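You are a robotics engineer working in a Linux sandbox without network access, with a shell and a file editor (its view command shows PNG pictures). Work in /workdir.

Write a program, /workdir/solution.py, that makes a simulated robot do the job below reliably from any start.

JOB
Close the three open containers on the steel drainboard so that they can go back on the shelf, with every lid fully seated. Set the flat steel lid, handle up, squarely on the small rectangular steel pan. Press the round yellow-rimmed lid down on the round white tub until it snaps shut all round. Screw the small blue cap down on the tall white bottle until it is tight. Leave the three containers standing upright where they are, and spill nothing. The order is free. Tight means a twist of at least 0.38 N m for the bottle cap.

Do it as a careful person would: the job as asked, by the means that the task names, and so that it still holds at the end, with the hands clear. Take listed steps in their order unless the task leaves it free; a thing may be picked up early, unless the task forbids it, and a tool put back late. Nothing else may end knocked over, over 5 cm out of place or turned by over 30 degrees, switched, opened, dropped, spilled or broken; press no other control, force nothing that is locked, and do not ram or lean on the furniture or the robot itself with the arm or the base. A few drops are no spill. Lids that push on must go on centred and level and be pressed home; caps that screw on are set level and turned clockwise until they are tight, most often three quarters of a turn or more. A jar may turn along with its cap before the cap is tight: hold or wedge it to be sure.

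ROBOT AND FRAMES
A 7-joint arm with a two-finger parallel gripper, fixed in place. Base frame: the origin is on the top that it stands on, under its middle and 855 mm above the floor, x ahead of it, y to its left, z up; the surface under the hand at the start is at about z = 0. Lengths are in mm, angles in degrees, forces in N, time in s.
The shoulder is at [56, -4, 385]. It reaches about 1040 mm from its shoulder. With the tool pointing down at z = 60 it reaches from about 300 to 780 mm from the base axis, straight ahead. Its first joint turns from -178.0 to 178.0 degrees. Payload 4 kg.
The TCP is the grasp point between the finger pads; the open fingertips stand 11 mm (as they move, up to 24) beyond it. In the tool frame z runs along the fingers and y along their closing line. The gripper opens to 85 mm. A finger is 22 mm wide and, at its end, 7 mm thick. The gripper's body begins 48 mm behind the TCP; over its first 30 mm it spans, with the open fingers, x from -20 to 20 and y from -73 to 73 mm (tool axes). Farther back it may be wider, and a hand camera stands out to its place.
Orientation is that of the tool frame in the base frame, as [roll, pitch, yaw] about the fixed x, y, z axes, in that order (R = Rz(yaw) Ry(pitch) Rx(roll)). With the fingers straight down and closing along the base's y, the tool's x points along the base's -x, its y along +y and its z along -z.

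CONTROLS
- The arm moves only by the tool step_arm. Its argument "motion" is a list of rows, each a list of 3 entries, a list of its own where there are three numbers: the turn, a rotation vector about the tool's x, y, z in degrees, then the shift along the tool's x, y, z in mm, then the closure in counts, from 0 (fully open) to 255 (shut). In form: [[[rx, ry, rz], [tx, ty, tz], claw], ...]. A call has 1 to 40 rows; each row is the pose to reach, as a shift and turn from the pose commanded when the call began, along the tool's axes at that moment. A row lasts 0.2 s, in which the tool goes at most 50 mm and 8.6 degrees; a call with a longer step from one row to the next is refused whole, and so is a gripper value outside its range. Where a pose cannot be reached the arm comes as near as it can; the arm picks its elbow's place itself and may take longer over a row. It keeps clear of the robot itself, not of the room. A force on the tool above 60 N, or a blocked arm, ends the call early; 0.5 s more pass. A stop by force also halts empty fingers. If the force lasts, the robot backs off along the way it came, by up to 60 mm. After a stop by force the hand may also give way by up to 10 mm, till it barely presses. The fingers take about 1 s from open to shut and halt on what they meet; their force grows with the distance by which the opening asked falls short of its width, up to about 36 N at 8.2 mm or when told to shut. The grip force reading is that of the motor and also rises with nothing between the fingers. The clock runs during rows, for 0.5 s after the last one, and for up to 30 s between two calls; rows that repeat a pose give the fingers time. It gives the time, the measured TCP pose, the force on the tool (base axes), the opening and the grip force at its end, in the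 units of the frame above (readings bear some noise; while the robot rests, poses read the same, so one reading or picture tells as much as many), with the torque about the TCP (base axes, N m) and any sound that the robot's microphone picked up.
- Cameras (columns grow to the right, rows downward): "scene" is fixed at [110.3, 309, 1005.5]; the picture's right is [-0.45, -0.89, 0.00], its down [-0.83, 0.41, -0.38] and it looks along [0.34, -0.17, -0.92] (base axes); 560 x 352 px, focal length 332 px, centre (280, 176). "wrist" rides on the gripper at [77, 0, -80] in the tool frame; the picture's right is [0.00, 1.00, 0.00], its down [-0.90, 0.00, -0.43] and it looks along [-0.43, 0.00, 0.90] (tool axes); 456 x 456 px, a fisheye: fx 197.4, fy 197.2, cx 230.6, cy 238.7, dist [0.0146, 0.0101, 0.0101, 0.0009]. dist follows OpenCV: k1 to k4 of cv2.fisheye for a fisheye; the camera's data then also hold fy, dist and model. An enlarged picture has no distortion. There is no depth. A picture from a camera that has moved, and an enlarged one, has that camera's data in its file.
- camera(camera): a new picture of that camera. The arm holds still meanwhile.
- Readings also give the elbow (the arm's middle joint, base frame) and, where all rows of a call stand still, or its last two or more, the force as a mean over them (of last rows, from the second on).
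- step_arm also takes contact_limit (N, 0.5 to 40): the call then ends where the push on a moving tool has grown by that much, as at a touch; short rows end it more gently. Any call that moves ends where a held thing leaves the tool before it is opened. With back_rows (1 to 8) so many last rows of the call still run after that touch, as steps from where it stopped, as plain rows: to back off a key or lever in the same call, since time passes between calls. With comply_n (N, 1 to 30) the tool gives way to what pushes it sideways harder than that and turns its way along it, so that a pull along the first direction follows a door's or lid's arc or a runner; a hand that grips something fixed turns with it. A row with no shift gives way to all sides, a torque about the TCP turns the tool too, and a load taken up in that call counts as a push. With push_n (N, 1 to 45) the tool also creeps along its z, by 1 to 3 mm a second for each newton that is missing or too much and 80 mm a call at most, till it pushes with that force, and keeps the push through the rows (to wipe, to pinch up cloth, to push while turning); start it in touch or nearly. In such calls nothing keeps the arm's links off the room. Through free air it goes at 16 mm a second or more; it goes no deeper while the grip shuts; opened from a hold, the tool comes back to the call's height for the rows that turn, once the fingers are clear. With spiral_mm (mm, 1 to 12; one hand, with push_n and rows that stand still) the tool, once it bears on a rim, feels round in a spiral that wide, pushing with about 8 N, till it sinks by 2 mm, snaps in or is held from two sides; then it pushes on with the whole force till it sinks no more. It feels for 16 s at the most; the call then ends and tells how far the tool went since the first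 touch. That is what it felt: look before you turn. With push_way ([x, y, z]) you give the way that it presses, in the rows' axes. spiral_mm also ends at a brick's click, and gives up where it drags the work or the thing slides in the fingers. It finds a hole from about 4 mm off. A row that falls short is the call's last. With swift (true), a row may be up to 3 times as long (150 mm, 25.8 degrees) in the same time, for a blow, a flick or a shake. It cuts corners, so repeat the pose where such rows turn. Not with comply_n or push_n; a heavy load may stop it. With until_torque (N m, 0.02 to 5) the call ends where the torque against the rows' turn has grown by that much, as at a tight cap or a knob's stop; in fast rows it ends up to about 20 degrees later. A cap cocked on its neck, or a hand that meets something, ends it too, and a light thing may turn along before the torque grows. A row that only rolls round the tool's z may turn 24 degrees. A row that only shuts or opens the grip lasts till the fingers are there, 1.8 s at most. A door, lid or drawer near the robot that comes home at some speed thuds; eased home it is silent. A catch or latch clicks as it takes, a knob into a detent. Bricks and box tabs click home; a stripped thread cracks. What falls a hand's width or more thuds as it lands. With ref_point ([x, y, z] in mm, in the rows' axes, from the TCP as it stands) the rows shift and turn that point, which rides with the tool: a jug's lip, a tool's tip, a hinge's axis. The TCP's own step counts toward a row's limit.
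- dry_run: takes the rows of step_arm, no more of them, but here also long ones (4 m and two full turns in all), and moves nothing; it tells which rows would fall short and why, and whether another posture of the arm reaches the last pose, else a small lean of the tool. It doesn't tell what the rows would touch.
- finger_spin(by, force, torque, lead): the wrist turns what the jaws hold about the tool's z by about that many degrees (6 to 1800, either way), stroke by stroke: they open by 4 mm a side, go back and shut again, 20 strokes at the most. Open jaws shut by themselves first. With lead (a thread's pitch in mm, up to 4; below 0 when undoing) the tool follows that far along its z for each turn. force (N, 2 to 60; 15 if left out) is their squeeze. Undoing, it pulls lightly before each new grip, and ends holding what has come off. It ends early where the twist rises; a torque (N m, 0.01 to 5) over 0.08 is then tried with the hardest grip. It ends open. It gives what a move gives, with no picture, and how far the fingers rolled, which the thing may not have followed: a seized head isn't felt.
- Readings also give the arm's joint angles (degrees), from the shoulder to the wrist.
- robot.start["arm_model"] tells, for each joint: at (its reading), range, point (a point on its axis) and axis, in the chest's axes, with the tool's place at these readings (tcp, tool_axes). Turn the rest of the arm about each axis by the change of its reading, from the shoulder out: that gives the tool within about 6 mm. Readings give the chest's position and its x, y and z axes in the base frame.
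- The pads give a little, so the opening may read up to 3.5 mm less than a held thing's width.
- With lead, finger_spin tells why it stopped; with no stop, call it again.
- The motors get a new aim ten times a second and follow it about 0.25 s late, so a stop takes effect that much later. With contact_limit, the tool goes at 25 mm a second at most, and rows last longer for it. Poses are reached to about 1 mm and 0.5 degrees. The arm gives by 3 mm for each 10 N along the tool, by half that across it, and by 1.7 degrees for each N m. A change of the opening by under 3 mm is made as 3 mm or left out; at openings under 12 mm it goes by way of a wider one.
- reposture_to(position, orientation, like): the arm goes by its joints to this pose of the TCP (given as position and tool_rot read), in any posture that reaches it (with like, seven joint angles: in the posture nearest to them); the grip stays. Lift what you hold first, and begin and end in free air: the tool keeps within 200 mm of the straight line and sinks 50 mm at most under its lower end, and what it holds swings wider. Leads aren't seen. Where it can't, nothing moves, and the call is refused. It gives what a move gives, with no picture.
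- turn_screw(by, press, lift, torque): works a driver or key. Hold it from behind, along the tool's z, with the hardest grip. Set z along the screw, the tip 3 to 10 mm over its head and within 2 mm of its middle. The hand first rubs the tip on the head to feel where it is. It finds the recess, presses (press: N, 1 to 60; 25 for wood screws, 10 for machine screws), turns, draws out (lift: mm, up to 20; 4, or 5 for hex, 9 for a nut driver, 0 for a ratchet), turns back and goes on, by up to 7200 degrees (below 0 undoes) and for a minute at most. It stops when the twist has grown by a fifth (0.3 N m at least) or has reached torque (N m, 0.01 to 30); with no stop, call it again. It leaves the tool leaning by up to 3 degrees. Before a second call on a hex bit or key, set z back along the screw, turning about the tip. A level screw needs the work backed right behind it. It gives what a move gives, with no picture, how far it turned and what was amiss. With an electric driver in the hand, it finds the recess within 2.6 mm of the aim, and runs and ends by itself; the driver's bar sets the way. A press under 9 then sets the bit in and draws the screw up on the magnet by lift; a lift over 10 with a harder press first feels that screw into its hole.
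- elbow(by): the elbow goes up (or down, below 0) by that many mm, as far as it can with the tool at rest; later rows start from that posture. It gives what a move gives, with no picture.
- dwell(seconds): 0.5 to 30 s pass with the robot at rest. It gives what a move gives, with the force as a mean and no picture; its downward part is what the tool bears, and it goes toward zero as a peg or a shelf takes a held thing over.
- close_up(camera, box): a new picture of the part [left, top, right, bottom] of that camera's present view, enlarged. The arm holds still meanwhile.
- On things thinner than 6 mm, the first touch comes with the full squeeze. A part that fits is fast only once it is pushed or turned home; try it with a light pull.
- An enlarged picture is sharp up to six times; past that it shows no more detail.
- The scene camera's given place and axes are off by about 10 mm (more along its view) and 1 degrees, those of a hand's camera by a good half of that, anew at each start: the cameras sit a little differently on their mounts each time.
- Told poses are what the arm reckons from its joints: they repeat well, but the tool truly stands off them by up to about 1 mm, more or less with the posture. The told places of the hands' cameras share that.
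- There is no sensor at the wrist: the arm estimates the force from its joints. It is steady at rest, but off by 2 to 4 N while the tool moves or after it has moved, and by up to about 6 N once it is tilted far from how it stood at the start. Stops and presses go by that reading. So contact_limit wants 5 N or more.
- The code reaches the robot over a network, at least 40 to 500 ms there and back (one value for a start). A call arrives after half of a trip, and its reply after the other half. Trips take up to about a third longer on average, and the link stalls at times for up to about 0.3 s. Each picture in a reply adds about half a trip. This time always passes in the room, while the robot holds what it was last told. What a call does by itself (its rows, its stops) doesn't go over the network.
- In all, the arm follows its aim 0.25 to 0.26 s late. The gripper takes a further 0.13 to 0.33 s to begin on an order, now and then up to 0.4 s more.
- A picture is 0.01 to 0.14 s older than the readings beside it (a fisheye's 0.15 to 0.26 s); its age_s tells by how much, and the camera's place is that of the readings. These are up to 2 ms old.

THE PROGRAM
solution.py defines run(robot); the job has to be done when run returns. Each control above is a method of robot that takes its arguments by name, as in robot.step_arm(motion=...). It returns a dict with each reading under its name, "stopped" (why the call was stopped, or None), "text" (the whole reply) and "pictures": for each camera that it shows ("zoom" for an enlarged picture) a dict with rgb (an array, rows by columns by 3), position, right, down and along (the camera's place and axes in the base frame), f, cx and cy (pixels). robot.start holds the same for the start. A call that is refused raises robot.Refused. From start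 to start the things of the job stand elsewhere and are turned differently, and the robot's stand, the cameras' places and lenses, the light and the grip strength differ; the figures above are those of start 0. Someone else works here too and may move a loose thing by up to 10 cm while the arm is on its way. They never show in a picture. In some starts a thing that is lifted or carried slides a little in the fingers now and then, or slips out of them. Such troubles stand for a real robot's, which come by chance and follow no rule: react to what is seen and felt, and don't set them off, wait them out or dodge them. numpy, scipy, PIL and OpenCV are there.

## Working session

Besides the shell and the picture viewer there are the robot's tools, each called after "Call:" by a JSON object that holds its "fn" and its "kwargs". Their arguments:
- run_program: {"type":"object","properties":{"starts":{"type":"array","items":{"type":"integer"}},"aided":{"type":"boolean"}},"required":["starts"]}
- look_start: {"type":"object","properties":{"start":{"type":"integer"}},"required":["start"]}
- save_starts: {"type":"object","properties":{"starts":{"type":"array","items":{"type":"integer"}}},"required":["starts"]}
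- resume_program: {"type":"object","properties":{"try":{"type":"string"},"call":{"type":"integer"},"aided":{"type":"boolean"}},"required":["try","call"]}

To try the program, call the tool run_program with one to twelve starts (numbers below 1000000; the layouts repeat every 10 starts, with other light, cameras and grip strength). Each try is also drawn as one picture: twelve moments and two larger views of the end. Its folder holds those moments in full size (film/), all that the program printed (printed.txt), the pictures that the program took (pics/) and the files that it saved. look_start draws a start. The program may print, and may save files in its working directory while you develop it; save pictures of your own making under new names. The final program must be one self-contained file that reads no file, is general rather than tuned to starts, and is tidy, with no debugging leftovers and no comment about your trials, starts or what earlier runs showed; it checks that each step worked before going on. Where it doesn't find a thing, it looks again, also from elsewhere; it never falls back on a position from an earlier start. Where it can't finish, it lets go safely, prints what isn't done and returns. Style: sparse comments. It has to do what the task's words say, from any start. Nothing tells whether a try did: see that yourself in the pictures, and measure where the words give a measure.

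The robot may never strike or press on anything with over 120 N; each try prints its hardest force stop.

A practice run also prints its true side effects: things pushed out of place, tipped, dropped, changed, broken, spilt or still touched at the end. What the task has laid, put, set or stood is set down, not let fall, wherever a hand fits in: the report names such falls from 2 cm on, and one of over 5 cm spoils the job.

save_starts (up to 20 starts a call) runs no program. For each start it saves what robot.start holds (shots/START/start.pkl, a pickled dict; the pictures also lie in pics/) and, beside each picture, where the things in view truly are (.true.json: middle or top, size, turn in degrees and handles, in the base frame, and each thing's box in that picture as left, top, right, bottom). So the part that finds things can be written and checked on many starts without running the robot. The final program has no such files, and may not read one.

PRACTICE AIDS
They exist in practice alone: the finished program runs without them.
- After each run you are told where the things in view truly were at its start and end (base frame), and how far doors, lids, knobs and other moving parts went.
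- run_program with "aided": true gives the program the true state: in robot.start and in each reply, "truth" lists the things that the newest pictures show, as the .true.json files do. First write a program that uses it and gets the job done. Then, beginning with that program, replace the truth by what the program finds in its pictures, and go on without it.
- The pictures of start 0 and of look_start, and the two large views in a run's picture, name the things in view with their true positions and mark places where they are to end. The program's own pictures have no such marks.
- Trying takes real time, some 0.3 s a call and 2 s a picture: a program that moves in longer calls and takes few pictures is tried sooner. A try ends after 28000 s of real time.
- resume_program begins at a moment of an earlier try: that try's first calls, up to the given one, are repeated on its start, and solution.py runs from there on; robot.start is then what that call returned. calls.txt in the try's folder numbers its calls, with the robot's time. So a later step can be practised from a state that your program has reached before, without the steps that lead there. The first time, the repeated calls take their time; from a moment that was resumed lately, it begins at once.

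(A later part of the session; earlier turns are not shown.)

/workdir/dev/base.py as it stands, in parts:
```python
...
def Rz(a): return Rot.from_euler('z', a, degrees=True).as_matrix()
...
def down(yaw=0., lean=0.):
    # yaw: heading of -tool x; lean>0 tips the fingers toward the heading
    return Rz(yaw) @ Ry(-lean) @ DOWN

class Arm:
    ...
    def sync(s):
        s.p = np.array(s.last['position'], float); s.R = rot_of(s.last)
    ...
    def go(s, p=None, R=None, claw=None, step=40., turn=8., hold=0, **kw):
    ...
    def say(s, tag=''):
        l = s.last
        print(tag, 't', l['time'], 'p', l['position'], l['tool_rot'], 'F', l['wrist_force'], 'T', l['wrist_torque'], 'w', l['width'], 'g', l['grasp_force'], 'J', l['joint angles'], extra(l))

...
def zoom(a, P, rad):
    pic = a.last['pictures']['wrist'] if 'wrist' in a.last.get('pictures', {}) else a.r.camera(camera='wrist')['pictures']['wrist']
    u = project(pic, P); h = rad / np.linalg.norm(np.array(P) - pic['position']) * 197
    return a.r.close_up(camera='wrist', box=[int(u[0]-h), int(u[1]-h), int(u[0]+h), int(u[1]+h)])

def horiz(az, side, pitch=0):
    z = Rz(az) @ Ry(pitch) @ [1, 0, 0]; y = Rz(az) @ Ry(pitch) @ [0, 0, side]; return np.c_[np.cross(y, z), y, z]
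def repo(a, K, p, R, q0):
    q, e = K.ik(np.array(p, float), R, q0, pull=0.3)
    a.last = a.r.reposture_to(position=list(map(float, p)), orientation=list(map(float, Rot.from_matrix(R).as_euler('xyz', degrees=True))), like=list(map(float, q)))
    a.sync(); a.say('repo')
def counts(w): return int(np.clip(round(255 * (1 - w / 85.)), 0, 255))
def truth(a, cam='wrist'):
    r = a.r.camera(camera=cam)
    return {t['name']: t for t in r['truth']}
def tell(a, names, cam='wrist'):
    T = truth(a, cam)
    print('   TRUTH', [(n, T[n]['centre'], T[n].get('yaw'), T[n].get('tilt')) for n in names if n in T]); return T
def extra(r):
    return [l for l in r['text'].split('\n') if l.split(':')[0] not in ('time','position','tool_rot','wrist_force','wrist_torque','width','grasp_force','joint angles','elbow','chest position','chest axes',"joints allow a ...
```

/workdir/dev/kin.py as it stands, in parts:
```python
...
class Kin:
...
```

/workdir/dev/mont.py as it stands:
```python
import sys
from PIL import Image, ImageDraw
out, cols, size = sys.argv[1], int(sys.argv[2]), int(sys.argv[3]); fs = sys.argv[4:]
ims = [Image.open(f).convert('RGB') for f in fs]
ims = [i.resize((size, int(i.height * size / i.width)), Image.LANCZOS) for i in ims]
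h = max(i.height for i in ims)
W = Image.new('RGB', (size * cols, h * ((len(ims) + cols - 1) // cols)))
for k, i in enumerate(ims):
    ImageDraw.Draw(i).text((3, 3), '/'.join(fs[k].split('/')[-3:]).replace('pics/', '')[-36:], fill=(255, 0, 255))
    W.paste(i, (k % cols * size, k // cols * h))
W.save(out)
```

Call:
{"fn": "run_program", "kwargs": {"starts": [0], "aided": true}}

```text
start 0: the program ran to its end; ended at 104 s after 82 calls; force stops 0; side effects: none; picture: runs/008_start0/film.png
truly, at the start (base frame, mm): steel pan lid middle [305.0, 373.0, 18.0], turned -171.0 degrees; sixth size steel pan middle [574.0, 312.0, 33.0], turned -85.0 degrees; soda crystals tub middle [386.0, 177.0, 54.0], turned 112.0 degrees; pot detergent bottle middle [591.0, 80.0, 119.0], turned -173.0 degrees; lid middle [400.0, 19.0, 5.0], turned -90.0 degrees; bottle cap middle [280.0, 230.0, 9.0], turned -90.0 degrees
truly, at the end (base frame, mm): steel pan lid middle [305.0, 373.0, 18.0], turned -171.0 degrees; sixth size steel pan middle [574.0, 312.0, 33.0], turned -85.0 degrees; soda crystals tub middle [386.0, 177.0, 54.0], turned 112.0 degrees; pot detergent bottle middle [591.0, 80.0, 119.0], turned -173.0 degrees; lid middle [414.0, -9.0, 5.0], turned -93.0 degrees; bottle cap middle [280.0, 230.0, 9.0], turned -90.0 degrees; left mixer hot tap middle [635.0, -280.0, 158.0], turned to 0.0 degrees (shut 0.0, open 120.0); left swing spout middle [573.0, -332.0, 201.0], turned to -38.0 degrees (shut -70.0, open 70.0)
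truly, parts that move: left swing spout turns from -70 (shut) to 70 (open) degrees: -38 at the start, -38 to -38 on the way, -38 at the end; left mixer hot tap turns from 0 (shut) to 120 (open) degrees: 0 at the start, 0 to 0 on the way, 0 at the end
repo t 5.2 p [399.7, 19.3, 250.0] [179.8, 0.1, 95.0] F [2.5, 0.8, 0.3] T [0.12, 0.39, -0.24] w 85.1 g 0.1 J [-1.8, 17.2, -6.0, 119.3, 2.7, 43.5, 89.1] []
30 8 12 [([0.1, -39.5, -0.2], [2.0, -24.0], [1.1, 2.9, 10.9]), ([-0.4, -79.5, 0.1], [2.0, -54.0], [0.5, 4.9, 7.1])]
30 8 4 [([-0.7, 39.6, 0.0], [-1.0, 30.0], [0.2, -2.8, 8.4]), ([-1.0, 80.2, 0.1], [-1.0, 63.0], [0.2, -0.8, 6.4])]
30 15 12 [([1.1, -37.1, -0.1], [2.0, -34.0], [0.1, 5.2, 14.3]), ([1.1, -78.3, 0.4], [2.0, -72.0], [2.8, 6.7, 15.2])]
30 15 4 [([1.3, 37.2, 0.1], [1.0, 33.0], [-0.9, -3.5, 13.1]), ([1.5, 76.4, 0.2], [2.0, 69.0], [0.9, -4.3, 15.6])]
0 8 6 [([0.1, -39.9, 0.1], [1.0, -27.0], [0.0, 4.9, 6.4]), ([0.0, -79.6, 0.0], [3.0, -53.0], [-0.2, 4.7, 8.8])]
30 4 6 [([-0.2, 39.5, 0.0], [0.0, 19.0], [0.2, -0.7, 5.2]), ([-0.5, 79.9, 0.2], [1.0, 39.0], [0.2, 0.4, 5.3])]
60 12 6 [([0.7, -38.8, -0.1], [2.0, -32.0], [1.3, 3.7, 11.0]), ([0.5, -78.5, 0.8], [3.0, -65.0], [0.9, 5.9, 16.0])]
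30 0 6 [([-1.0, 39.9, -0.2], [1.0, 23.0], [1.5, -0.1, 2.9]), ([-1.0, 80.4, 0.2], [2.0, 45.0], [-0.3, 0.7, 5.2])]
```

```bash
cd /workdir; cat > dev/e6.py <<'EOF'
def run(robot):
    a = Arm(robot); K = Kin(robot.start)
    T = {t['name']: t for t in robot.start['truth']}
    N = ['lid', 'soda crystals tub']
    L = np.array(T['lid']['centre'])
    a.go([380, 20, 300])
    repo(a, K, [L[0], L[1], 250], down(-85), [0, 20, 0, 100, 0, 60, 90])
    L = np.array(tell(a, N)['lid']['centre'])
    for k in range(2):
        a.go([L[0], L[1] + 8, 45], down(-90), claw=counts(30), hold=2)
        a.go([L[0], L[1] + 8, 25], step=2, contact_limit=5)
        a.go(hold=4, push_n=18)
        a.go(a.p + [370 - L[0], -123 - L[1], 0], step=12, push_n=18)
        a.go(a.p + [0, 0, 20], step=5)
        a.go(a.p + [0, 0, 40], hold=2); a.sync()
        L = np.array(tell(a, N)['lid']['centre'])
    a.go([370, -150, 250])
    R = horiz(60, -1); z = R[:, 2]
    repo(a, K, [370, -200, 250], R, [-70, 60, 0, 100, 120, -90, -100])
    G = L - z * (59 - 14 + 24.4); G[2] = 5.5
    a.go(G - z * 45 + [0, 0, 80], claw=counts(40)); a.go(G - z * 45, step=15, hold=2)
    a.go(G, step=6, hold=2, contact_limit=8); a.say('at'); tell(a, N)
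    a.go(claw=255, hold=2); a.say('grip'); tell(a, N)
    a.go(G + [0, 0, 30], step=6); tell(a, N)
    a.go(G + [0, 0, 160], step=25, hold=2); a.say('up'); T = tell(a, N); zoom(a, a.p + z * 60, 90)
    robot.camera(camera='scene')
    off = a.R.T @ (np.array(T['lid']['centre']) - a.last['position']); print('off', off)
    U = np.array(T[N[1]]['centre']); R = horiz(80, -1)
    P = U - R @ off; P[2] = 160
    a.go(P, R, step=25, hold=2); a.say('over'); T = tell(a, N); zoom(a, a.p + R[:, 2] * 60, 90)
    robot.camera(camera='scene')
EOF
cat dev/base.py dev/kin.py dev/e6.py > solution.py
```

```text
(no output)
```

Call:
{"fn": "run_program", "kwargs": {"starts": [0], "aided": true}}

```text
start 0: the program ran to its end; ended at 57 s after 37 calls; force stops 0; side effects: soda tub/cap is still touched; picture: runs/009_start0/film.png
truly, at the start (base frame, mm): steel pan lid middle [305.0, 373.0, 18.0], turned -171.0 degrees; sixth size steel pan middle [574.0, 312.0, 33.0], turned -85.0 degrees; soda crystals tub middle [386.0, 177.0, 54.0], turned 112.0 degrees; pot detergent bottle middle [591.0, 80.0, 119.0], turned -173.0 degrees; lid middle [400.0, 19.0, 5.0], turned -90.0 degrees; bottle cap middle [280.0, 230.0, 9.0], turned -90.0 degrees
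truly, at the end (base frame, mm): steel pan lid middle [305.0, 373.0, 18.0], turned -171.0 degrees; sixth size steel pan middle [574.0, 312.0, 33.0], turned -85.0 degrees; soda crystals tub middle [386.0, 177.0, 54.0], turned 112.0 degrees; pot detergent bottle middle [591.0, 80.0, 119.0], turned -173.0 degrees; lid middle [387.0, 177.0, 158.0], turned -72.0 degrees; bottle cap middle [280.0, 230.0, 9.0], turned -90.0 degrees
truly, parts that move: left swing spout turns from -70 (shut) to 70 (open) degrees: -38 at the start, -38 to -38 on the way, -38 at the end; left mixer hot tap turns from 0 (shut) to 120 (open) degrees: 0 at the start, 0 to 0 on the way, 0 at the end; left mixer cold tap turns from 0 (shut) to 120 (open) degrees: 0 at the start, 0 to 0 on the way, 0 at the end
repo t 5.2 p [399.7, 19.3, 250.0] [179.8, 0.1, 95.0] F [2.5, 0.8, 0.3] T [0.12, 0.39, -0.24] w 85.1 g 0.1 J [-1.8, 17.2, -6.0, 119.3, 2.7, 43.5, 89.1] []
   TRUTH [('lid', [400.0, 19.0, 5.0], -90.0, 0), ('soda crystals tub', [386.0, 177.0, 54.0], 112.0, 0)]
   TRUTH [('lid', [381.0, -110.0, 5.0], -91.0, 0), ('soda crystals tub', [386.0, 177.0, 54.0], 112.0, 0)]
   TRUTH [('lid', [376.0, -121.0, 5.0], -91.0, 0), ('soda crystals tub', [386.0, 177.0, 54.0], 112.0, 0)]
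repo t 39.9 p [370.4, -199.7, 250.1] [-90.0, 0.1, -29.8] F [-0.5, 3.0, 0.0] T [-0.1, 0.22, -0.7] w 29.5 g 0.0 J [-79.3, 68.5, -12.2, 92.7, 135.8, -95.8, -111.6] []
at t 46.5 p [341.8, -181.5, 5.5] [-90.1, 0.0, -29.8] F [0.3, 2.1, 1.7] T [-0.14, 0.31, -0.6] w 39.6 g 0.0 J [-79.9, 100.2, -9.0, 70.5, 142.2, -91.7, -102.6] ['mean force: [0.33, 2.22, 1.61]']
   TRUTH [('lid', [376.0, -121.0, 5.0], -91.0, 0), ('soda crystals tub', [386.0, 177.0, 54.0], 112.0, 0)]
grip t 48.7 p [341.8, -181.6, 5.6] [-89.9, 0.0, -29.8] F [0.3, 2.0, 2.4] T [-0.07, 0.27, -0.61] w 9.2 g 35.8 J [-79.9, 100.3, -9.0, 70.4, 142.2, -91.9, -102.7] ['mean force: [0.28, 2.08, 1.98]']
   TRUTH [('lid', [376.0, -121.0, 5.0], -91.0, 0), ('soda crystals tub', [386.0, 177.0, 54.0], 112.0, 0)]
   TRUTH [('lid', [376.0, -121.0, 34.0], -91.0, 1), ('soda crystals tub', [386.0, 177.0, 54.0], 112.0, 0)]
up t 52.7 p [341.4, -181.3, 165.3] [-90.1, 0.0, -29.8] F [-1.3, 2.2, 1.6] T [-0.28, 0.48, -0.72] w 9.2 g 35.8 J [-81.0, 78.5, -10.1, 91.7, 139.9, -91.1, -104.0] ['mean force: [-0.69, 2.85, 1.43]']
   TRUTH [('lid', [376.0, -121.0, 164.0], -91.0, 1), ('soda crystals tub', [386.0, 177.0, 54.0], 112.0, 0)]
off [5.94236764e-02 1.29989827e+00 6.95215559e+01]
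over t 56.7 p [374.8, 108.3, 159.8] [-90.0, -0.2, -10.1] F [-0.1, 3.0, 1.6] T [-0.23, 0.26, -0.44] w 9.2 g 35.5 J [-57.0, 84.3, -23.3, 116.0, 130.6, -59.9, -90.9] ['mean force: [0.04, 2.97, 1.31]']
   TRUTH [('lid', [387.0, 177.0, 158.0], -72.0, 2), ('soda crystals tub', [386.0, 177.0, 54.0], 112.0, 0)]
```

```bash
cd /workdir; d=$(ls -d runs/* | tail -1); tail -3 $d/calls.txt; python3 dev/mont.py /tmp/m.png 4 400 $(ls $d/pics/*.png | tail -n 11 | sed -n '1p;2p;4p;6p;7p;8p;10p;11p')
```

```text
35 57.0 s camera
36 57.1 s close_up
37 57.3 s camera
```

View /tmp/m.png

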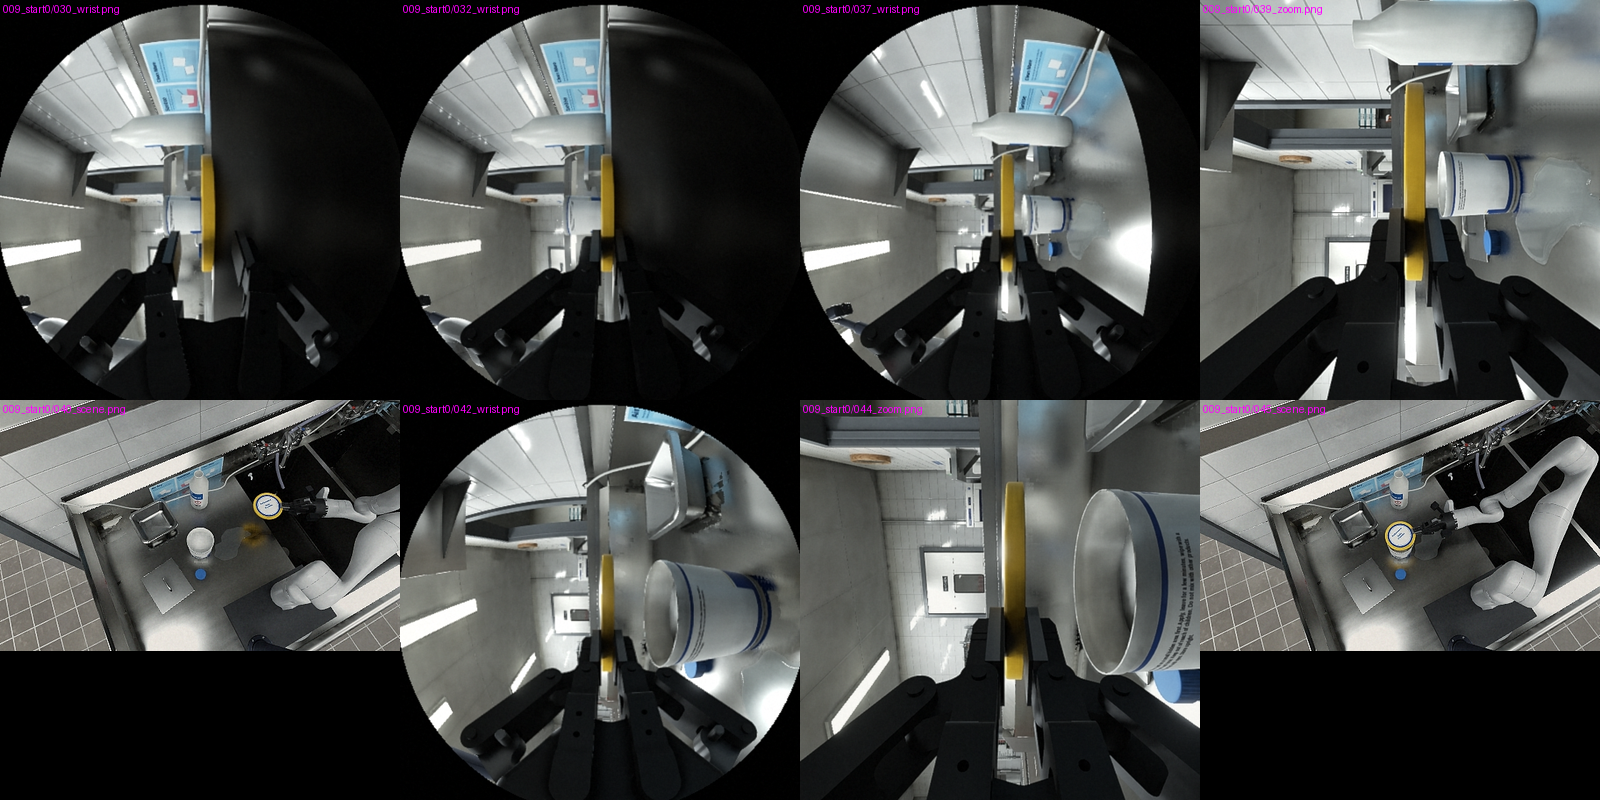

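```bash
cd /workdir; cat > dev/e8.py <<'EOF'
def run(robot):
    a = Arm(robot); a.claw = 255
    N = ['lid', 'soda crystals tub']
    T = truth(a); U = np.array(T[N[1]]['centre']); U[2] = 0
    AZ, PITCH, FAR, LAT = 80, 8, 4, 0
    R = horiz(AZ, -1, PITCH); h = Rz(AZ)[:, 0]; s = Rz(AZ)[:, 1]
    P = U - h * (69.5 * np.cos(np.radians(PITCH)) - FAR) + s * LAT
    a.go(P + [0, 0, 145], R, step=10, hold=2); a.say('over'); tell(a, N)
    a.go(P + [0, 0, 125], step=2, hold=2, contact_limit=6); a.say('low'); tell(a, N); zoom(a, a.p + R[:, 2] * 50, 75)
    a.go(claw=counts(18), hold=3); a.say('open'); tell(a, N); zoom(a, a.p + R[:, 2] * 50, 75)
    a.go(a.p - h * 10, step=2); a.say('back'); tell(a, N); zoom(a, a.p + R[:, 2] * 50, 75)
    a.go(a.p - h * 25, step=2, hold=2); a.say('back'); tell(a, N); zoom(a, a.p + R[:, 2] * 80, 75)
    a.go(a.p - h * 20 + [0, 0, 30], step=10); a.go(a.p + [0, 0, 100], hold=1); tell(a, N)
    K = Kin(pickle.loads(START))
    repo(a, K, U + [0, 0, 250], down(-65), [25, 20, 0, 100, 0, 60, 90])
    a.go(U + [0, 0, 170], claw=counts(30), hold=2); tell(a, N); zoom(a, U + [0, 0, 107], 75)
    a.go(U + [0, 0, 150], hold=1); a.go(U + [0, 0, 120], step=2, contact_limit=5); a.say('touch'); tell(a, N)
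    for f in (8, 15, 22, 30, 38, 45):
        a.go(hold=5, push_n=f); a.say(f'push {f}'); tell(a, N)
    a.go(a.p + [0, 0, 60], step=10, hold=2); a.sync(); tell(a, N); zoom(a, U + [0, 0, 107], 75)
EOF
python3 -c "
import pickle
d=pickle.load(open('shots/0/start.pkl','rb')); print('START =', repr(pickle.dumps({k:d[k] for k in ('arm_model','chest axes','chest position')})))" > dev/startblob.py
cat dev/base.py dev/kin.py dev/startblob.py dev/e8.py > solution.py
```

```text
(no output)
```

Call:
{"fn": "resume_program", "kwargs": {"try": "009_start0", "call": 37, "aided": true}}

```text
start 0: the program ran to its end; ended at 104 s after 46 calls; force stops 0; side effects: none; picture: runs/010_start0/film.png
truly, at the start (base frame, mm): steel pan lid middle [305.0, 373.0, 18.0], turned -171.0 degrees; sixth size steel pan middle [574.0, 312.0, 33.0], turned -85.0 degrees; soda crystals tub middle [386.0, 177.0, 54.0], turned 112.0 degrees; pot detergent bottle middle [591.0, 80.0, 119.0], turned -173.0 degrees; lid middle [400.0, 19.0, 5.0], turned -90.0 degrees; bottle cap middle [280.0, 230.0, 9.0], turned -90.0 degrees
truly, at the end (base frame, mm): steel pan lid middle [305.0, 373.0, 18.0], turned -171.0 degrees; sixth size steel pan middle [574.0, 312.0, 33.0], turned -85.0 degrees; soda crystals tub middle [386.0, 177.0, 54.0], turned 112.0 degrees; pot detergent bottle middle [591.0, 80.0, 119.0], turned -173.0 degrees; lid middle [386.0, 177.0, 107.0], turned -74.0 degrees; bottle cap middle [280.0, 230.0, 9.0], turned -90.0 degrees
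truly, parts that move: left swing spout turns from -70 (shut) to 70 (open) degrees: -38 at the start, -38 to -38 on the way, -38 at the end; left mixer hot tap turns from 0 (shut) to 120 (open) degrees: 0 at the start, 0 to 0 on the way, 0 at the end; left mixer cold tap turns from 0 (shut) to 120 (open) degrees: 0 at the start, 0 to 0 on the way, 0 at the end
13.9, 2.5, 45.7, 83.9] []
   TRUTH [('lid', [386.0, 178.0, 110.0], -72.0, 3), ('soda crystals tub', [386.0, 177.0, 54.0], 112.0, 0)]
touch t 90.5 p [386.9, 177.0, 135.5] [180.0, 0.0, 114.8] F [0.8, 1.2, 1.1] T [-0.11, 0.06, -0.03] w 30.1 g 0.1 J [25.5, 34.9, -3.8, 120.4, 5.3, 24.9, 81.3] ['heard: snap', "stopped in row 10: the force on the tool changed by as much as was asked; the commanded pose now lies on the row's line, as far along as the tool got"]
   TRUTH [('lid', [386.0, 177.0, 107.0], -74.0, 0), ('soda crystals tub', [386.0, 177.0, 54.0], 112.0, 0)]
push 8 t 92.5 p [387.0, 177.0, 135.4] [180.0, 0.1, 114.8] F [-0.5, 0.7, 7.7] T [-0.16, 0.11, -0.03] w 30.4 g 0.6 J [25.5, 35.0, -3.9, 120.4, 5.4, 24.8, 81.3] ['mean force: [-0.48, 0.64, 7.36]']
   TRUTH [('lid', [386.0, 177.0, 107.0], -74.0, 0), ('soda crystals tub', [386.0, 177.0, 54.0], 112.0, 0)]
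push 15 t 94.4 p [387.0, 177.1, 135.2] [179.9, 0.1, 114.8] F [-0.1, 0.3, 14.2] T [-0.19, 0.14, -0.02] w 30.4 g 1.2 J [25.5, 34.9, -3.8, 120.5, 5.5, 24.6, 81.2] ['mean force: [-0.5, -0.28, 13.98]']
   TRUTH [('lid', [386.0, 177.0, 107.0], -74.0, 0), ('soda crystals tub', [386.0, 177.0, 54.0], 112.0, 0)]
push 22 t 96.4 p [387.2, 177.2, 135.3] [179.9, 0.1, 114.8] F [-3.0, -0.1, 22.3] T [-0.22, 0.14, -0.12] w 28.1 g 6.2 J [25.4, 35.0, -3.9, 120.4, 5.5, 24.8, 81.1] ['mean force: [-2.05, -0.58, 22.19]']
   TRUTH [('lid', [386.0, 177.0, 107.0], -74.0, 0), ('soda crystals tub', [386.0, 177.0, 54.0], 112.0, 0)]
push 30 t 98.3 p [387.2, 177.2, 135.2] [179.8, 0.1, 114.8] F [-2.5, -0.4, 28.7] T [-0.24, 0.2, -0.12] w 28.1 g 6.4 J [25.5, 34.9, -3.9, 120.5, 5.6, 24.5, 81.0] ['mean force: [-2.59, -0.4, 28.87]']
   TRUTH [('lid', [386.0, 177.0, 107.0], -74.0, 0), ('soda crystals tub', [386.0, 177.0, 54.0], 112.0, 0)]
push 38 t 100.3 p [387.2, 177.2, 135.1] [179.8, 0.1, 114.8] F [-4.2, -1.3, 37.9] T [-0.28, 0.26, -0.12] w 28.1 g 6.4 J [25.4, 35.0, -3.9, 120.5, 5.6, 24.5, 81.0] ['mean force: [-4.09, -1.29, 37.17]']
   TRUTH [('lid', [386.0, 177.0, 107.0], -74.0, 0), ('soda crystals tub', [386.0, 177.0, 54.0], 112.0, 0)]
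push 45 t 102.2 p [387.4, 177.3, 134.9] [179.9, 0.1, 114.8] F [-5.2, -1.9, 44.8] T [-0.33, 0.37, -0.12] w 28.4 g 7.5 J [25.4, 35.0, -4.0, 120.4, 5.7, 24.7, 81.0] ['mean force: [-5.1, -1.92, 44.21]']
   TRUTH [('lid', [386.0, 177.0, 107.0], -74.0, 0), ('soda crystals tub', [386.0, 177.0, 54.0], 112.0, 0)]
   TRUTH [('lid', [386.0, 177.0, 107.0], -74.0, 0), ('soda crystals tub', [386.0, 177.0, 54.0], 112.0, 0)]
```

```bash
cd /workdir; d=$(ls -d runs/* | tail -1); head -12 $d/printed.txt | cut -c1-300; python3 dev/mont.py /tmp/m.png 3 456 $(ls $d/pics/*zoom.png | tail -n 6)
```

```text
over t 58.9 p [374.5, 113.5, 145.4] [-97.9, 0.4, -10.1] F [-2.6, 0.4, 0.2] T [-0.2, 0.04, -0.67] w 9.2 g 35.4 J [-55.7, 80.2, -23.7, 119.6, 127.6, -52.3, -90.7] ['mean force: [-2.04, 0.96, 0.03]']
   TRUTH [('lid', [387.0, 181.0, 134.0], -71.0, 10), ('soda crystals tub', [386.0, 177.0, 54.0], 112.0, 0)]
low t 62.0 p [374.9, 113.8, 126.4] [-97.8, 0.4, -10.1] F [-0.4, 2.0, 3.8] T [-0.26, 0.24, -0.53] w 9.2 g 36.6 J [-55.2, 82.9, -22.7, 117.6, 127.9, -52.5, -89.6] ['mean force: [-0.48, 1.99, 3.7]']
   TRUTH [('lid', [387.0, 182.0, 115.0], -71.0, 10), ('soda crystals tub', [386.0, 177.0, 54.0], 112.0, 0)]
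open t 64.2 p [374.7, 113.4, 126.0] [-97.8, -0.1, -10.0] F [-1.8, 0.7, 3.4] T [-0.08, 0.16, -0.65] w 18.7 g 0.0 J [-55.3, 83.0, -22.7, 117.5, 128.1, -52.4, -89.2] ['mean force: [-1.55, 0.81, 3.92]']
   TRUTH [('lid', [387.0, 181.0, 115.0], -71.0, 11), ('soda crystals tub', [386.0, 177.0, 54.0], 112.0, 0)]
back t 66.3 p [372.9, 103.5, 125.5] [-97.9, -0.1, -10.1] F [-1.4, 2.0, 1.5] T [-0.13, 0.21, -0.49] w 18.0 g 0.0 J [-55.9, 82.4, -21.7, 116.9, 129.2, -53.9, -89.8] []
   TRUTH [('lid', [386.0, 180.0, 112.0], -72.0, 7), ('soda crystals tub', [386.0, 177.0, 54.0], 112.0, 0)]
back t 70.3 p [368.6, 78.4, 125.0] [-98.0, -0.1, -10.1] F [0.5, 2.9, 0.0] T [-0.12, 0.41, -0.41] w 18.0 g 0.0 J [-57.7, 81.2, -19.7, 114.9, 132.5, -57.4, -92.1] ['mean force: [0.26, 2.74, 0.17]']
   TRUTH [('lid', [386.0, 178.0, 110.0], -72.0, 3), ('soda crystals tub', [386.0, 177.0, 54.0], 112.0, 0)]
   TRUTH [('lid', [386.0, 178.0, 110.0], -72.0, 3), ('soda crystals tub', [386.0, 177.0, 54.0], 112.0, 0)]
repo t 84.9 p [385.7, 177.3, 250.2] [180.0, 0.1, 114.8] F [1.7, 0.3, -0.7] T [0.01, 0.11, 0.04] w 18.0 g 0.1 J [24.6, 20.5, -4.9, 113.9, 2.5, 45.7, 83.9] []
```

View /tmp/m.png

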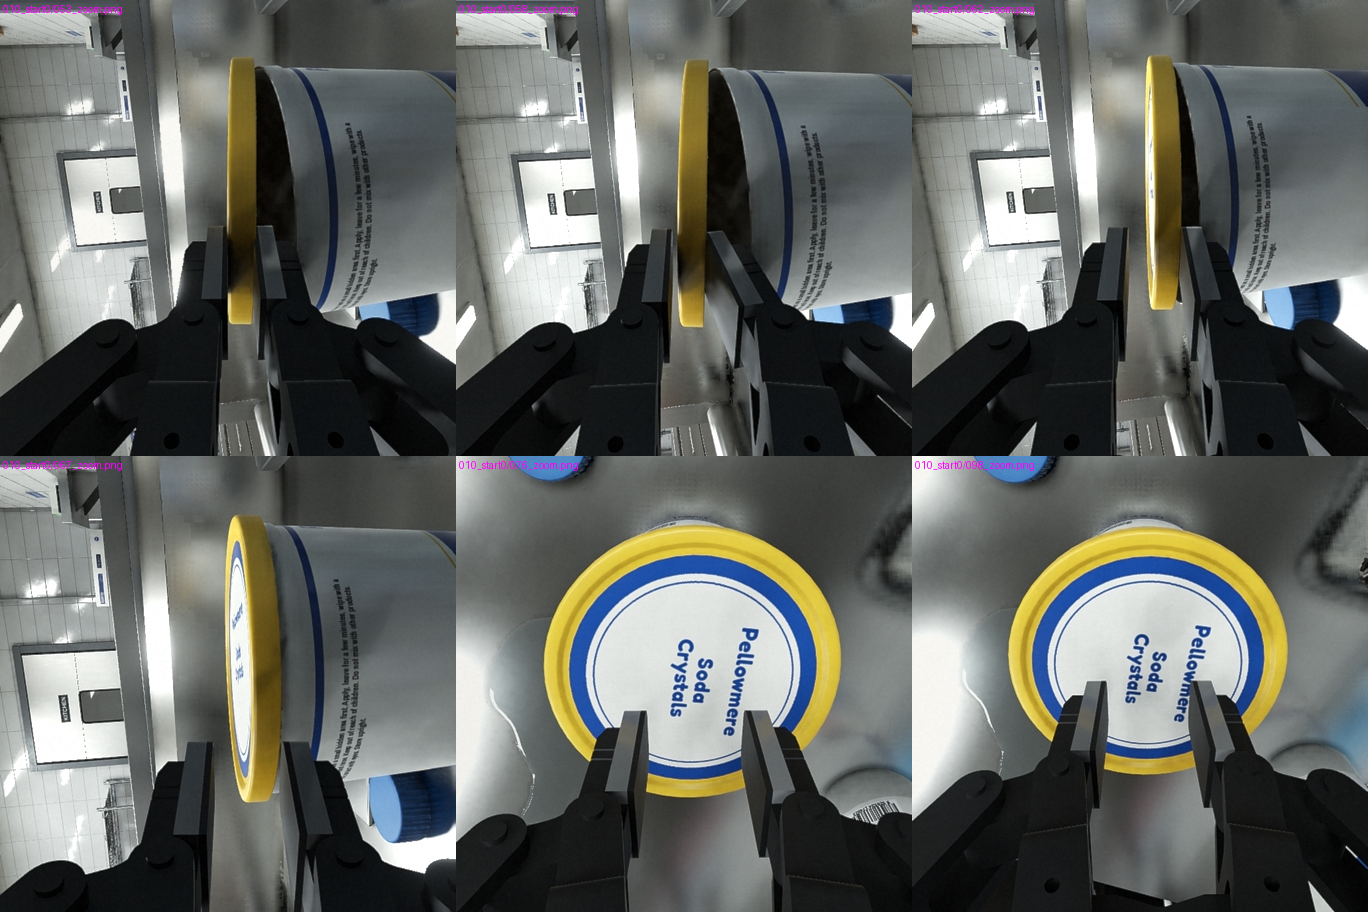

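```bash
cd /workdir; cat > dev/e8.py <<'EOF'
def run(robot):
    a = Arm(robot); a.claw = 255
    N = ['lid', 'soda crystals tub']
    U = np.array([386., 177, 0])
    R = horiz(AZ, -1, PITCH); h = Rz(AZ)[:, 0]; s = Rz(AZ)[:, 1]
    P = U - h * (69.5 * np.cos(np.radians(PITCH)) - FAR) + s * LAT
    a.go(P + [0, 0, 145], R, step=10, hold=2)
    a.go(P + [0, 0, 127.5], step=2, hold=2, contact_limit=6); a.say('low'); tell(a, N)
    a.go(claw=counts(16), hold=3); 
    a.go(a.p - h * 35, step=2, hold=2); tell(a, N); zoom(a, a.p + R[:, 2] * 80, 75)
    a.go(a.p - h * 20 + [0, 0, 30], step=10); a.go(a.p + [0, 0, 100], hold=1)
    K = Kin(pickle.loads(START))
    repo(a, K, U + [0, 0, 250], down(-65), [25, 20, 0, 100, 0, 60, 90])
    a.go(U + [0, 0, 150], claw=counts(20), hold=1); a.go(U + [0, 0, 120], step=0.8, contact_limit=5); a.say('touch'); tell(a, N)
    for f in (8, 15, 30):
        a.go(hold=5, push_n=f); print(f, a.last['position'], extra(a.last)); tell(a, N)
    a.go(a.p + [0, 0, 35], step=10, hold=2); a.sync(); tell(a, N)
    if RIM:
      for k in range(4):
        Q = U + Rz(90 * k)[:, 0] * 42
        a.go(Q + [0, 0, 143], hold=1); a.go(hold=12, push_n=25); print(k, a.last['position'], extra(a.last)); tell(a, N)
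        a.go(a.p + [0, 0, 30], step=10, hold=2); a.sync()
EOF
mk() { cat dev/base.py dev/kin.py dev/startblob.py dev/e8.py > solution.py; echo "AZ, PITCH, FAR, LAT, RIM = $1" >> solution.py; }; mk "80, 8, 4, 4, 1"
```

```text
(no output)
```

Call:
{"fn": "resume_program", "kwargs": {"try": "009_start0", "call": 37, "aided": true}}

```text
start 0: the program ran to its end; ended at 120 s after 38 calls; force stops 0; side effects: none; picture: runs/011_start0/film.png
truly, at the start (base frame, mm): steel pan lid middle [305.0, 373.0, 18.0], turned -171.0 degrees; sixth size steel pan middle [574.0, 312.0, 33.0], turned -85.0 degrees; soda crystals tub middle [386.0, 177.0, 54.0], turned 112.0 degrees; pot detergent bottle middle [591.0, 80.0, 119.0], turned -173.0 degrees; lid middle [400.0, 19.0, 5.0], turned -90.0 degrees; bottle cap middle [280.0, 230.0, 9.0], turned -90.0 degrees
truly, at the end (base frame, mm): steel pan lid middle [305.0, 373.0, 18.0], turned -171.0 degrees; sixth size steel pan middle [574.0, 312.0, 33.0], turned -85.0 degrees; soda crystals tub middle [386.0, 177.0, 54.0], turned 112.0 degrees; pot detergent bottle middle [591.0, 80.0, 119.0], turned -173.0 degrees; lid middle [385.0, 182.0, 110.0], turned -70.0 degrees; bottle cap middle [280.0, 230.0, 9.0], turned -90.0 degrees
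truly, parts that move: left mixer hot tap turns from 0 (shut) to 120 (open) degrees: 0 at the start, 0 to 0 on the way, 0 at the end; left swing spout turns from -70 (shut) to 70 (open) degrees: -38 at the start, -38 to -38 on the way, -38 at the end
low t 61.5 p [370.8, 114.4, 127.4] [-97.8, 0.2, -10.2] F [-1.3, 3.4, 2.0] T [-0.41, 0.15, -0.62] w 9.2 g 35.5 J [-55.6, 82.9, -22.6, 118.4, 127.8, -52.0, -88.7] ['mean force: [-1.36, 3.38, 1.93]']
   TRUTH [('lid', [383.0, 182.0, 116.0], -71.0, 10), ('soda crystals tub', [386.0, 177.0, 54.0], 112.0, 0)]
   TRUTH [('lid', [383.0, 182.0, 110.0], -71.0, 6), ('soda crystals tub', [386.0, 177.0, 54.0], 112.0, 0)]
repo t 82.4 p [386.1, 177.2, 249.9] [-179.8, 0.1, 115.0] F [0.9, 0.4, -1.0] T [0.09, 0.07, -0.01] w 16.0 g 0.1 J [23.6, 20.8, -6.2, 113.7, 3.1, 45.9, 83.4] []
touch t 87.8 p [386.5, 176.8, 140.6] [-179.8, 0.1, 115.0] F [0.5, 0.5, 3.2] T [0.0, 0.08, 0.06] w 20.0 g 0.0 J [25.7, 34.2, -3.5, 120.1, 4.7, 25.9, 82.1] ["stopped in row 16: the force on the tool changed by as much as was asked; the commanded pose now lies on the row's line, as far along as the tool got"]
   TRUTH [('lid', [383.0, 182.0, 112.0], -71.0, 1), ('soda crystals tub', [386.0, 177.0, 54.0], 112.0, 0)]
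8 [386.8, 177.3, 140.1] ['mean force: [0.09, -0.03, 7.28]']
   TRUTH [('lid', [384.0, 182.0, 111.0], -71.0, 1), ('soda crystals tub', [386.0, 177.0, 54.0], 112.0, 0)]
15 [386.9, 177.7, 139.5] ['mean force: [-0.7, 0.87, 13.7]']
   TRUTH [('lid', [384.0, 182.0, 110.0], -71.0, 5), ('soda crystals tub', [386.0, 177.0, 54.0], 112.0, 0)]
30 [387.3, 177.8, 138.8] ['mean force: [-2.94, -0.22, 28.58]']
   TRUTH [('lid', [384.0, 182.0, 110.0], -71.0, 5), ('soda crystals tub', [386.0, 177.0, 54.0], 112.0, 0)]
   TRUTH [('lid', [384.0, 182.0, 110.0], -70.0, 5), ('soda crystals tub', [386.0, 177.0, 54.0], 112.0, 0)]
0 [428.9, 177.2, 139.7] ['mean force: [-2.87, -0.92, 22.48]']
   TRUTH [('lid', [385.0, 182.0, 111.0], -70.0, 1), ('soda crystals tub', [386.0, 177.0, 54.0], 112.0, 0)]
1 [387.3, 219.6, 135.7] ['mean force: [-1.77, -1.13, 21.13]']
   TRUTH [('lid', [385.0, 182.0, 110.0], -70.0, 5), ('soda crystals tub', [386.0, 177.0, 54.0], 112.0, 0)]
2 [344.9, 177.0, 137.6] ['mean force: [-3.17, -0.8, 21.68]']
   TRUTH [('lid', [384.0, 182.0, 110.0], -71.0, 5), ('soda crystals tub', [386.0, 177.0, 54.0], 112.0, 0)]
3 [387.1, 134.7, 140.0] ['mean force: [-2.32, -0.44, 22.73]']
   TRUTH [('lid', [385.0, 182.0, 112.0], -70.0, 0), ('soda crystals tub', [386.0, 177.0, 54.0], 112.0, 0)]
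```

```bash
cd /workdir; d=$(ls -d runs/* | tail -1); head -3 $d/printed.txt | cut -c1-300; sed -i 's/^AZ, PITCH, FAR, LAT, RIM = .*/AZ, PITCH, FAR, LAT, RIM = 80, 8, 0, -3, 0/' solution.py
```

```text
low t 61.5 p [370.8, 114.4, 127.4] [-97.8, 0.2, -10.2] F [-1.3, 3.4, 2.0] T [-0.41, 0.15, -0.62] w 9.2 g 35.5 J [-55.6, 82.9, -22.6, 118.4, 127.8, -52.0, -88.7] ['mean force: [-1.36, 3.38, 1.93]']
   TRUTH [('lid', [383.0, 182.0, 116.0], -71.0, 10), ('soda crystals tub', [386.0, 177.0, 54.0], 112.0, 0)]
   TRUTH [('lid', [383.0, 182.0, 110.0], -71.0, 6), ('soda crystals tub', [386.0, 177.0, 54.0], 112.0, 0)]
```

Call:
{"fn": "resume_program", "kwargs": {"try": "009_start0", "call": 37, "aided": true}}

```text
start 0: the program ran to its end; ended at 98 s after 22 calls; force stops 0; side effects: none; picture: runs/012_start0/film.png
truly, at the start (base frame, mm): steel pan lid middle [305.0, 373.0, 18.0], turned -171.0 degrees; sixth size steel pan middle [574.0, 312.0, 33.0], turned -85.0 degrees; soda crystals tub middle [386.0, 177.0, 54.0], turned 112.0 degrees; pot detergent bottle middle [591.0, 80.0, 119.0], turned -173.0 degrees; lid middle [400.0, 19.0, 5.0], turned -90.0 degrees; bottle cap middle [280.0, 230.0, 9.0], turned -90.0 degrees
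truly, at the end (base frame, mm): steel pan lid middle [305.0, 373.0, 18.0], turned -171.0 degrees; sixth size steel pan middle [574.0, 312.0, 33.0], turned -85.0 degrees; soda crystals tub middle [386.0, 177.0, 54.0], turned 112.0 degrees; pot detergent bottle middle [591.0, 80.0, 119.0], turned -173.0 degrees; lid middle [386.0, 177.0, 106.0], turned -68.0 degrees; bottle cap middle [280.0, 230.0, 9.0], turned -90.0 degrees
truly, parts that move: left mixer hot tap turns from 0 (shut) to 120 (open) degrees: 0 at the start, 0 to 0 on the way, 0 at the end; left swing spout turns from -70 (shut) to 70 (open) degrees: -38 at the start, -38 to -38 on the way, -38 at the end
low t 61.5 p [376.8, 108.9, 128.8] [-97.1, 0.3, -10.2] F [-1.1, 2.3, 4.0] T [0.1, 0.12, -0.57] w 9.2 g 35.5 J [-55.5, 82.8, -22.4, 116.8, 128.6, -53.9, -90.2] ['mean force: [-1.11, 2.03, 4.16]']
   TRUTH [('lid', [389.0, 177.0, 119.0], -71.0, 8), ('soda crystals tub', [386.0, 177.0, 54.0], 112.0, 0)]
   TRUTH [('lid', [386.0, 177.0, 107.0], -68.0, 0), ('soda crystals tub', [386.0, 177.0, 54.0], 112.0, 0)]
repo t 84.6 p [386.1, 176.3, 250.5] [179.9, -0.2, 115.0] F [0.6, 2.1, -0.3] T [-0.21, -0.24, -0.15] w 16.4 g 0.1 J [24.9, 20.4, -4.1, 114.0, 1.8, 45.6, 85.0] []
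touch t 91.1 p [386.4, 177.6, 136.2] [179.9, -0.1, 115.0] F [0.0, 0.9, 1.8] T [-0.09, -0.01, -0.03] w 20.3 g 0.0 J [25.7, 34.8, -3.4, 120.4, 4.3, 24.8, 82.6] ["stopped in row 22: the force on the tool changed by as much as was asked; the commanded pose now lies on the row's line, as far along as the tool got"]
   TRUTH [('lid', [386.0, 177.0, 107.0], -69.0, 0), ('soda crystals tub', [386.0, 177.0, 54.0], 112.0, 0)]
8 [386.6, 177.5, 135.9] ['mean force: [-0.89, 1.51, 7.43]']
   TRUTH [('lid', [386.0, 177.0, 107.0], -68.0, 0), ('soda crystals tub', [386.0, 177.0, 54.0], 112.0, 0)]
15 [386.7, 177.6, 135.7] ['mean force: [-0.77, -0.07, 13.93]']
   TRUTH [('lid', [386.0, 177.0, 107.0], -69.0, 0), ('soda crystals tub', [386.0, 177.0, 54.0], 112.0, 0)]
30 [386.6, 177.6, 134.4] ['mean force: [-3.28, -0.62, 27.71]', 'heard: snap']
   TRUTH [('lid', [386.0, 177.0, 106.0], -68.0, 0), ('soda crystals tub', [386.0, 177.0, 54.0], 112.0, 0)]
   TRUTH [('lid', [386.0, 177.0, 106.0], -68.0, 0), ('soda crystals tub', [386.0, 177.0, 54.0], 112.0, 0)]
```

```bash
cd /workdir
cat > dev/e9.py <<'EOF'
def run(robot):
    a = Arm(robot); K = Kin(robot.start)
    T = {t['name']: t for t in robot.start['truth']}
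    N = ['steel pan lid', 'sixth size steel pan']
    L = np.array(T[N[0]]['centre']); L[2] = 0; ly = T[N[0]]['yaw']
    a.go([340, 250, 300])
    repo(a, K, [L[0], L[1], 250], down(-81), [55, 20, 0, 100, 0, 60, 45])
    a.go(L + [0, 0, 120], down(ly + 180), claw=255)
    a.go(L + [0, 45, 45], hold=1); a.go(L + [0, 45, 20], step=1.5, contact_limit=5); a.say('plate')
    a.go(L + [0, 45, 80]); a.go(L + [0, 0, 80], hold=1);  a.go(L + [0, 0, 40], step=2, contact_limit=5); a.say('handle')
    a.go(L + [0, 0, 80], claw=counts(40), hold=2); zoom(a, L + [0, 0, 20], 60)
    a.go(L + [0, 0, 37], step=8, hold=1); a.go(claw=255, hold=2); a.say('grip'); tell(a, N)
    a.go(L + [0, 0, 170], step=25, hold=3); a.say('up'); T = tell(a, N); zoom(a, a.p + [0, 0, -30], 130)
    T = truth(a, 'scene'); P = np.array(T[N[1]]['centre']); P[2] = 0; py = T[N[1]]['yaw']
    a.go(P + [0, 0, 170], down(py), hold=3); a.say('over'); tell(a, N); zoom(a, a.p + [0, 0, -50], 130)
    for dx, dy, da in [(0, 0, 0), (4, 0, 0), (0, 4, 0), (8, 0, 0), (0, 8, 0), (12, 0, 0), (0, 0, 5), (0, 0, 10)]:
        Q = P + Rz(py) @ [dx, dy, 0]
        a.go(Q + [0, 0, 112], down(py + da), hold=2); f0 = a.last['wrist_force'][2]
        a.go(Q + [0, 0, 85], step=1.5, contact_limit=6); print(dx, dy, da, a.last['position'], f0, a.last['wrist_force'], extra(a.last)[0][:30]); tell(a, N)
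        a.go(a.p + [0, 0, 18], step=5)
    a.go(P + [0, 0, 112], down(py), hold=2); a.go(P + [0, 0, 85], step=1.5, contact_limit=6)
    a.go(claw=counts(40), hold=3); a.go(P + [0, 0, 200], hold=2); tell(a, N); zoom(a, P + [0, 0, 65], 130)
EOF
cat dev/base.py dev/kin.py dev/e9.py > solution.py
```

```text
(no output)
```

Call:
{"fn": "run_program", "kwargs": {"starts": [0], "aided": true}}

```text
start 0: the program crashed; ended at 30 s after 18 calls; force stops 0; side effects: none; picture: runs/013_start0/film.png
truly, at the start (base frame, mm): steel pan lid middle [305.0, 373.0, 18.0], turned -171.0 degrees; sixth size steel pan middle [574.0, 312.0, 33.0], turned -85.0 degrees; soda crystals tub middle [386.0, 177.0, 54.0], turned 112.0 degrees; pot detergent bottle middle [591.0, 80.0, 119.0], turned -173.0 degrees; lid middle [400.0, 19.0, 5.0], turned -90.0 degrees; bottle cap middle [280.0, 230.0, 9.0], turned -90.0 degrees
truly, at the end (base frame, mm): steel pan lid middle [382.0, 360.0, 18.0], turned -171.0 degrees; sixth size steel pan middle [574.0, 312.0, 33.0], turned -85.0 degrees; soda crystals tub middle [386.0, 177.0, 54.0], turned 112.0 degrees; pot detergent bottle middle [591.0, 80.0, 119.0], turned -173.0 degrees; bottle cap middle [280.0, 230.0, 9.0], turned -90.0 degrees; lid middle [400.0, 19.0, 5.0], turned -90.0 degrees
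repo t 7.2 p [305.0, 372.7, 250.6] [-179.9, 0.1, 99.1] F [-0.3, 0.9, 0.7] T [-0.25, -0.19, -0.37] w 85.1 g 0.1 J [57.2, 28.4, 1.0, 99.9, -0.7, 51.8, 43.2] []
plate t 15.1 p [304.6, 418.7, 27.8] [-179.9, 0.1, -171.0] F [0.3, 1.3, 1.8] T [-0.18, -0.04, -0.02] w 0.0 g 25.8 J [50.3, 57.4, -14.6, 98.0, 26.9, 28.2, 106.6] ["stopped in row 15: the force on the tool changed by as much as was asked; the commanded pose now lies on the row's line, as far along as the tool got"]
handle t 21.9 p [305.4, 373.1, 39.4] [-179.9, 0.1, -171.0] F [2.3, 2.4, 0.9] T [-0.27, 0.25, -0.2] w 0.0 g 29.0 J [47.0, 53.7, -14.3, 106.1, 29.7, 23.9, 105.9] []
grip t 27.2 p [305.7, 372.8, 37.0] [180.0, 0.1, -171.0] F [1.9, 1.5, 1.0] T [-0.17, 0.11, -0.05] w 0.0 g 29.2 J [47.4, 53.9, -13.6, 106.1, 29.0, 23.3, 106.5] ['mean force: [1.83, 1.52, 1.05]']
   TRUTH [('steel pan lid', [382.0, 360.0, 18.0], -171.0, 0), ('sixth size steel pan', [574.0, 312.0, 33.0], -85.0, 0)]
up t 29.8 p [305.6, 372.3, 169.8] [180.0, 0.1, -171.0] F [0.0, 2.6, 0.6] T [-0.38, -0.1, -0.04] w 0.0 g 28.4 J [41.1, 38.9, -23.1, 104.3, 22.0, 41.2, 112.7] ['mean force: [-0.09, 2.17, 1.16]']
   TRUTH [('steel pan lid', [382.0, 360.0, 18.0], -171.0, 0), ('sixth size steel pan', [574.0, 312.0, 33.0], -85.0, 0)]
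Traceback (most recent call last):
  File "solution.py", line 118, in run
    a.go(L + [0, 0, 170], step=25, hold=3); a.say('up'); T = tell(a, N); zoom(a, a.p + [0, 0, -30], 130)
                                                                         ~~~~^^^^^^^^^^^^^^^^^^^^^^^^^^^
  File "solution.py", line 55, in zoom
    return a.r.close_up(camera='wrist', box=[int(u[0]-h), int(u[1]-h), int(u[0]+h), int(u[1]+h)])
           ~~~~~~~~~~~~^^^^^^^^^^^^^^^^^^^^^^^^^^^^^^^^^^^^^^^^^^^^^^^^^^^^^^^^^^^^^^^^^^^^^^^^^^
Refused: 465 is not a number from 0 to 456
```

```bash
cd /workdir; d=$(ls -d runs/* | tail -1); head -9 $d/printed.txt | cut -c1-260; python3 dev/mont.py /tmp/m.png 4 456 $(ls $d/pics/*zoom.png | tail -n 6)
```

```text
repo t 7.2 p [305.0, 372.7, 250.6] [-179.9, 0.1, 99.1] F [-0.3, 0.9, 0.7] T [-0.25, -0.19, -0.37] w 85.1 g 0.1 J [57.2, 28.4, 1.0, 99.9, -0.7, 51.8, 43.2] []
plate t 15.1 p [304.6, 418.7, 27.8] [-179.9, 0.1, -171.0] F [0.3, 1.3, 1.8] T [-0.18, -0.04, -0.02] w 0.0 g 25.8 J [50.3, 57.4, -14.6, 98.0, 26.9, 28.2, 106.6] ["stopped in row 15: the force on the tool changed by as much as was asked; the commanded pose now l
handle t 21.9 p [305.4, 373.1, 39.4] [-179.9, 0.1, -171.0] F [2.3, 2.4, 0.9] T [-0.27, 0.25, -0.2] w 0.0 g 29.0 J [47.0, 53.7, -14.3, 106.1, 29.7, 23.9, 105.9] []
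grip t 27.2 p [305.7, 372.8, 37.0] [180.0, 0.1, -171.0] F [1.9, 1.5, 1.0] T [-0.17, 0.11, -0.05] w 0.0 g 29.2 J [47.4, 53.9, -13.6, 106.1, 29.0, 23.3, 106.5] ['mean force: [1.83, 1.52, 1.05]']
   TRUTH [('steel pan lid', [382.0, 360.0, 18.0], -171.0, 0), ('sixth size steel pan', [574.0, 312.0, 33.0], -85.0, 0)]
up t 29.8 p [305.6, 372.3, 169.8] [180.0, 0.1, -171.0] F [0.0, 2.6, 0.6] T [-0.38, -0.1, -0.04] w 0.0 g 28.4 J [41.1, 38.9, -23.1, 104.3, 22.0, 41.2, 112.7] ['mean force: [-0.09, 2.17, 1.16]']
   TRUTH [('steel pan lid', [382.0, 360.0, 18.0], -171.0, 0), ('sixth size steel pan', [574.0, 312.0, 33.0], -85.0, 0)]
Traceback (most recent call last):
```

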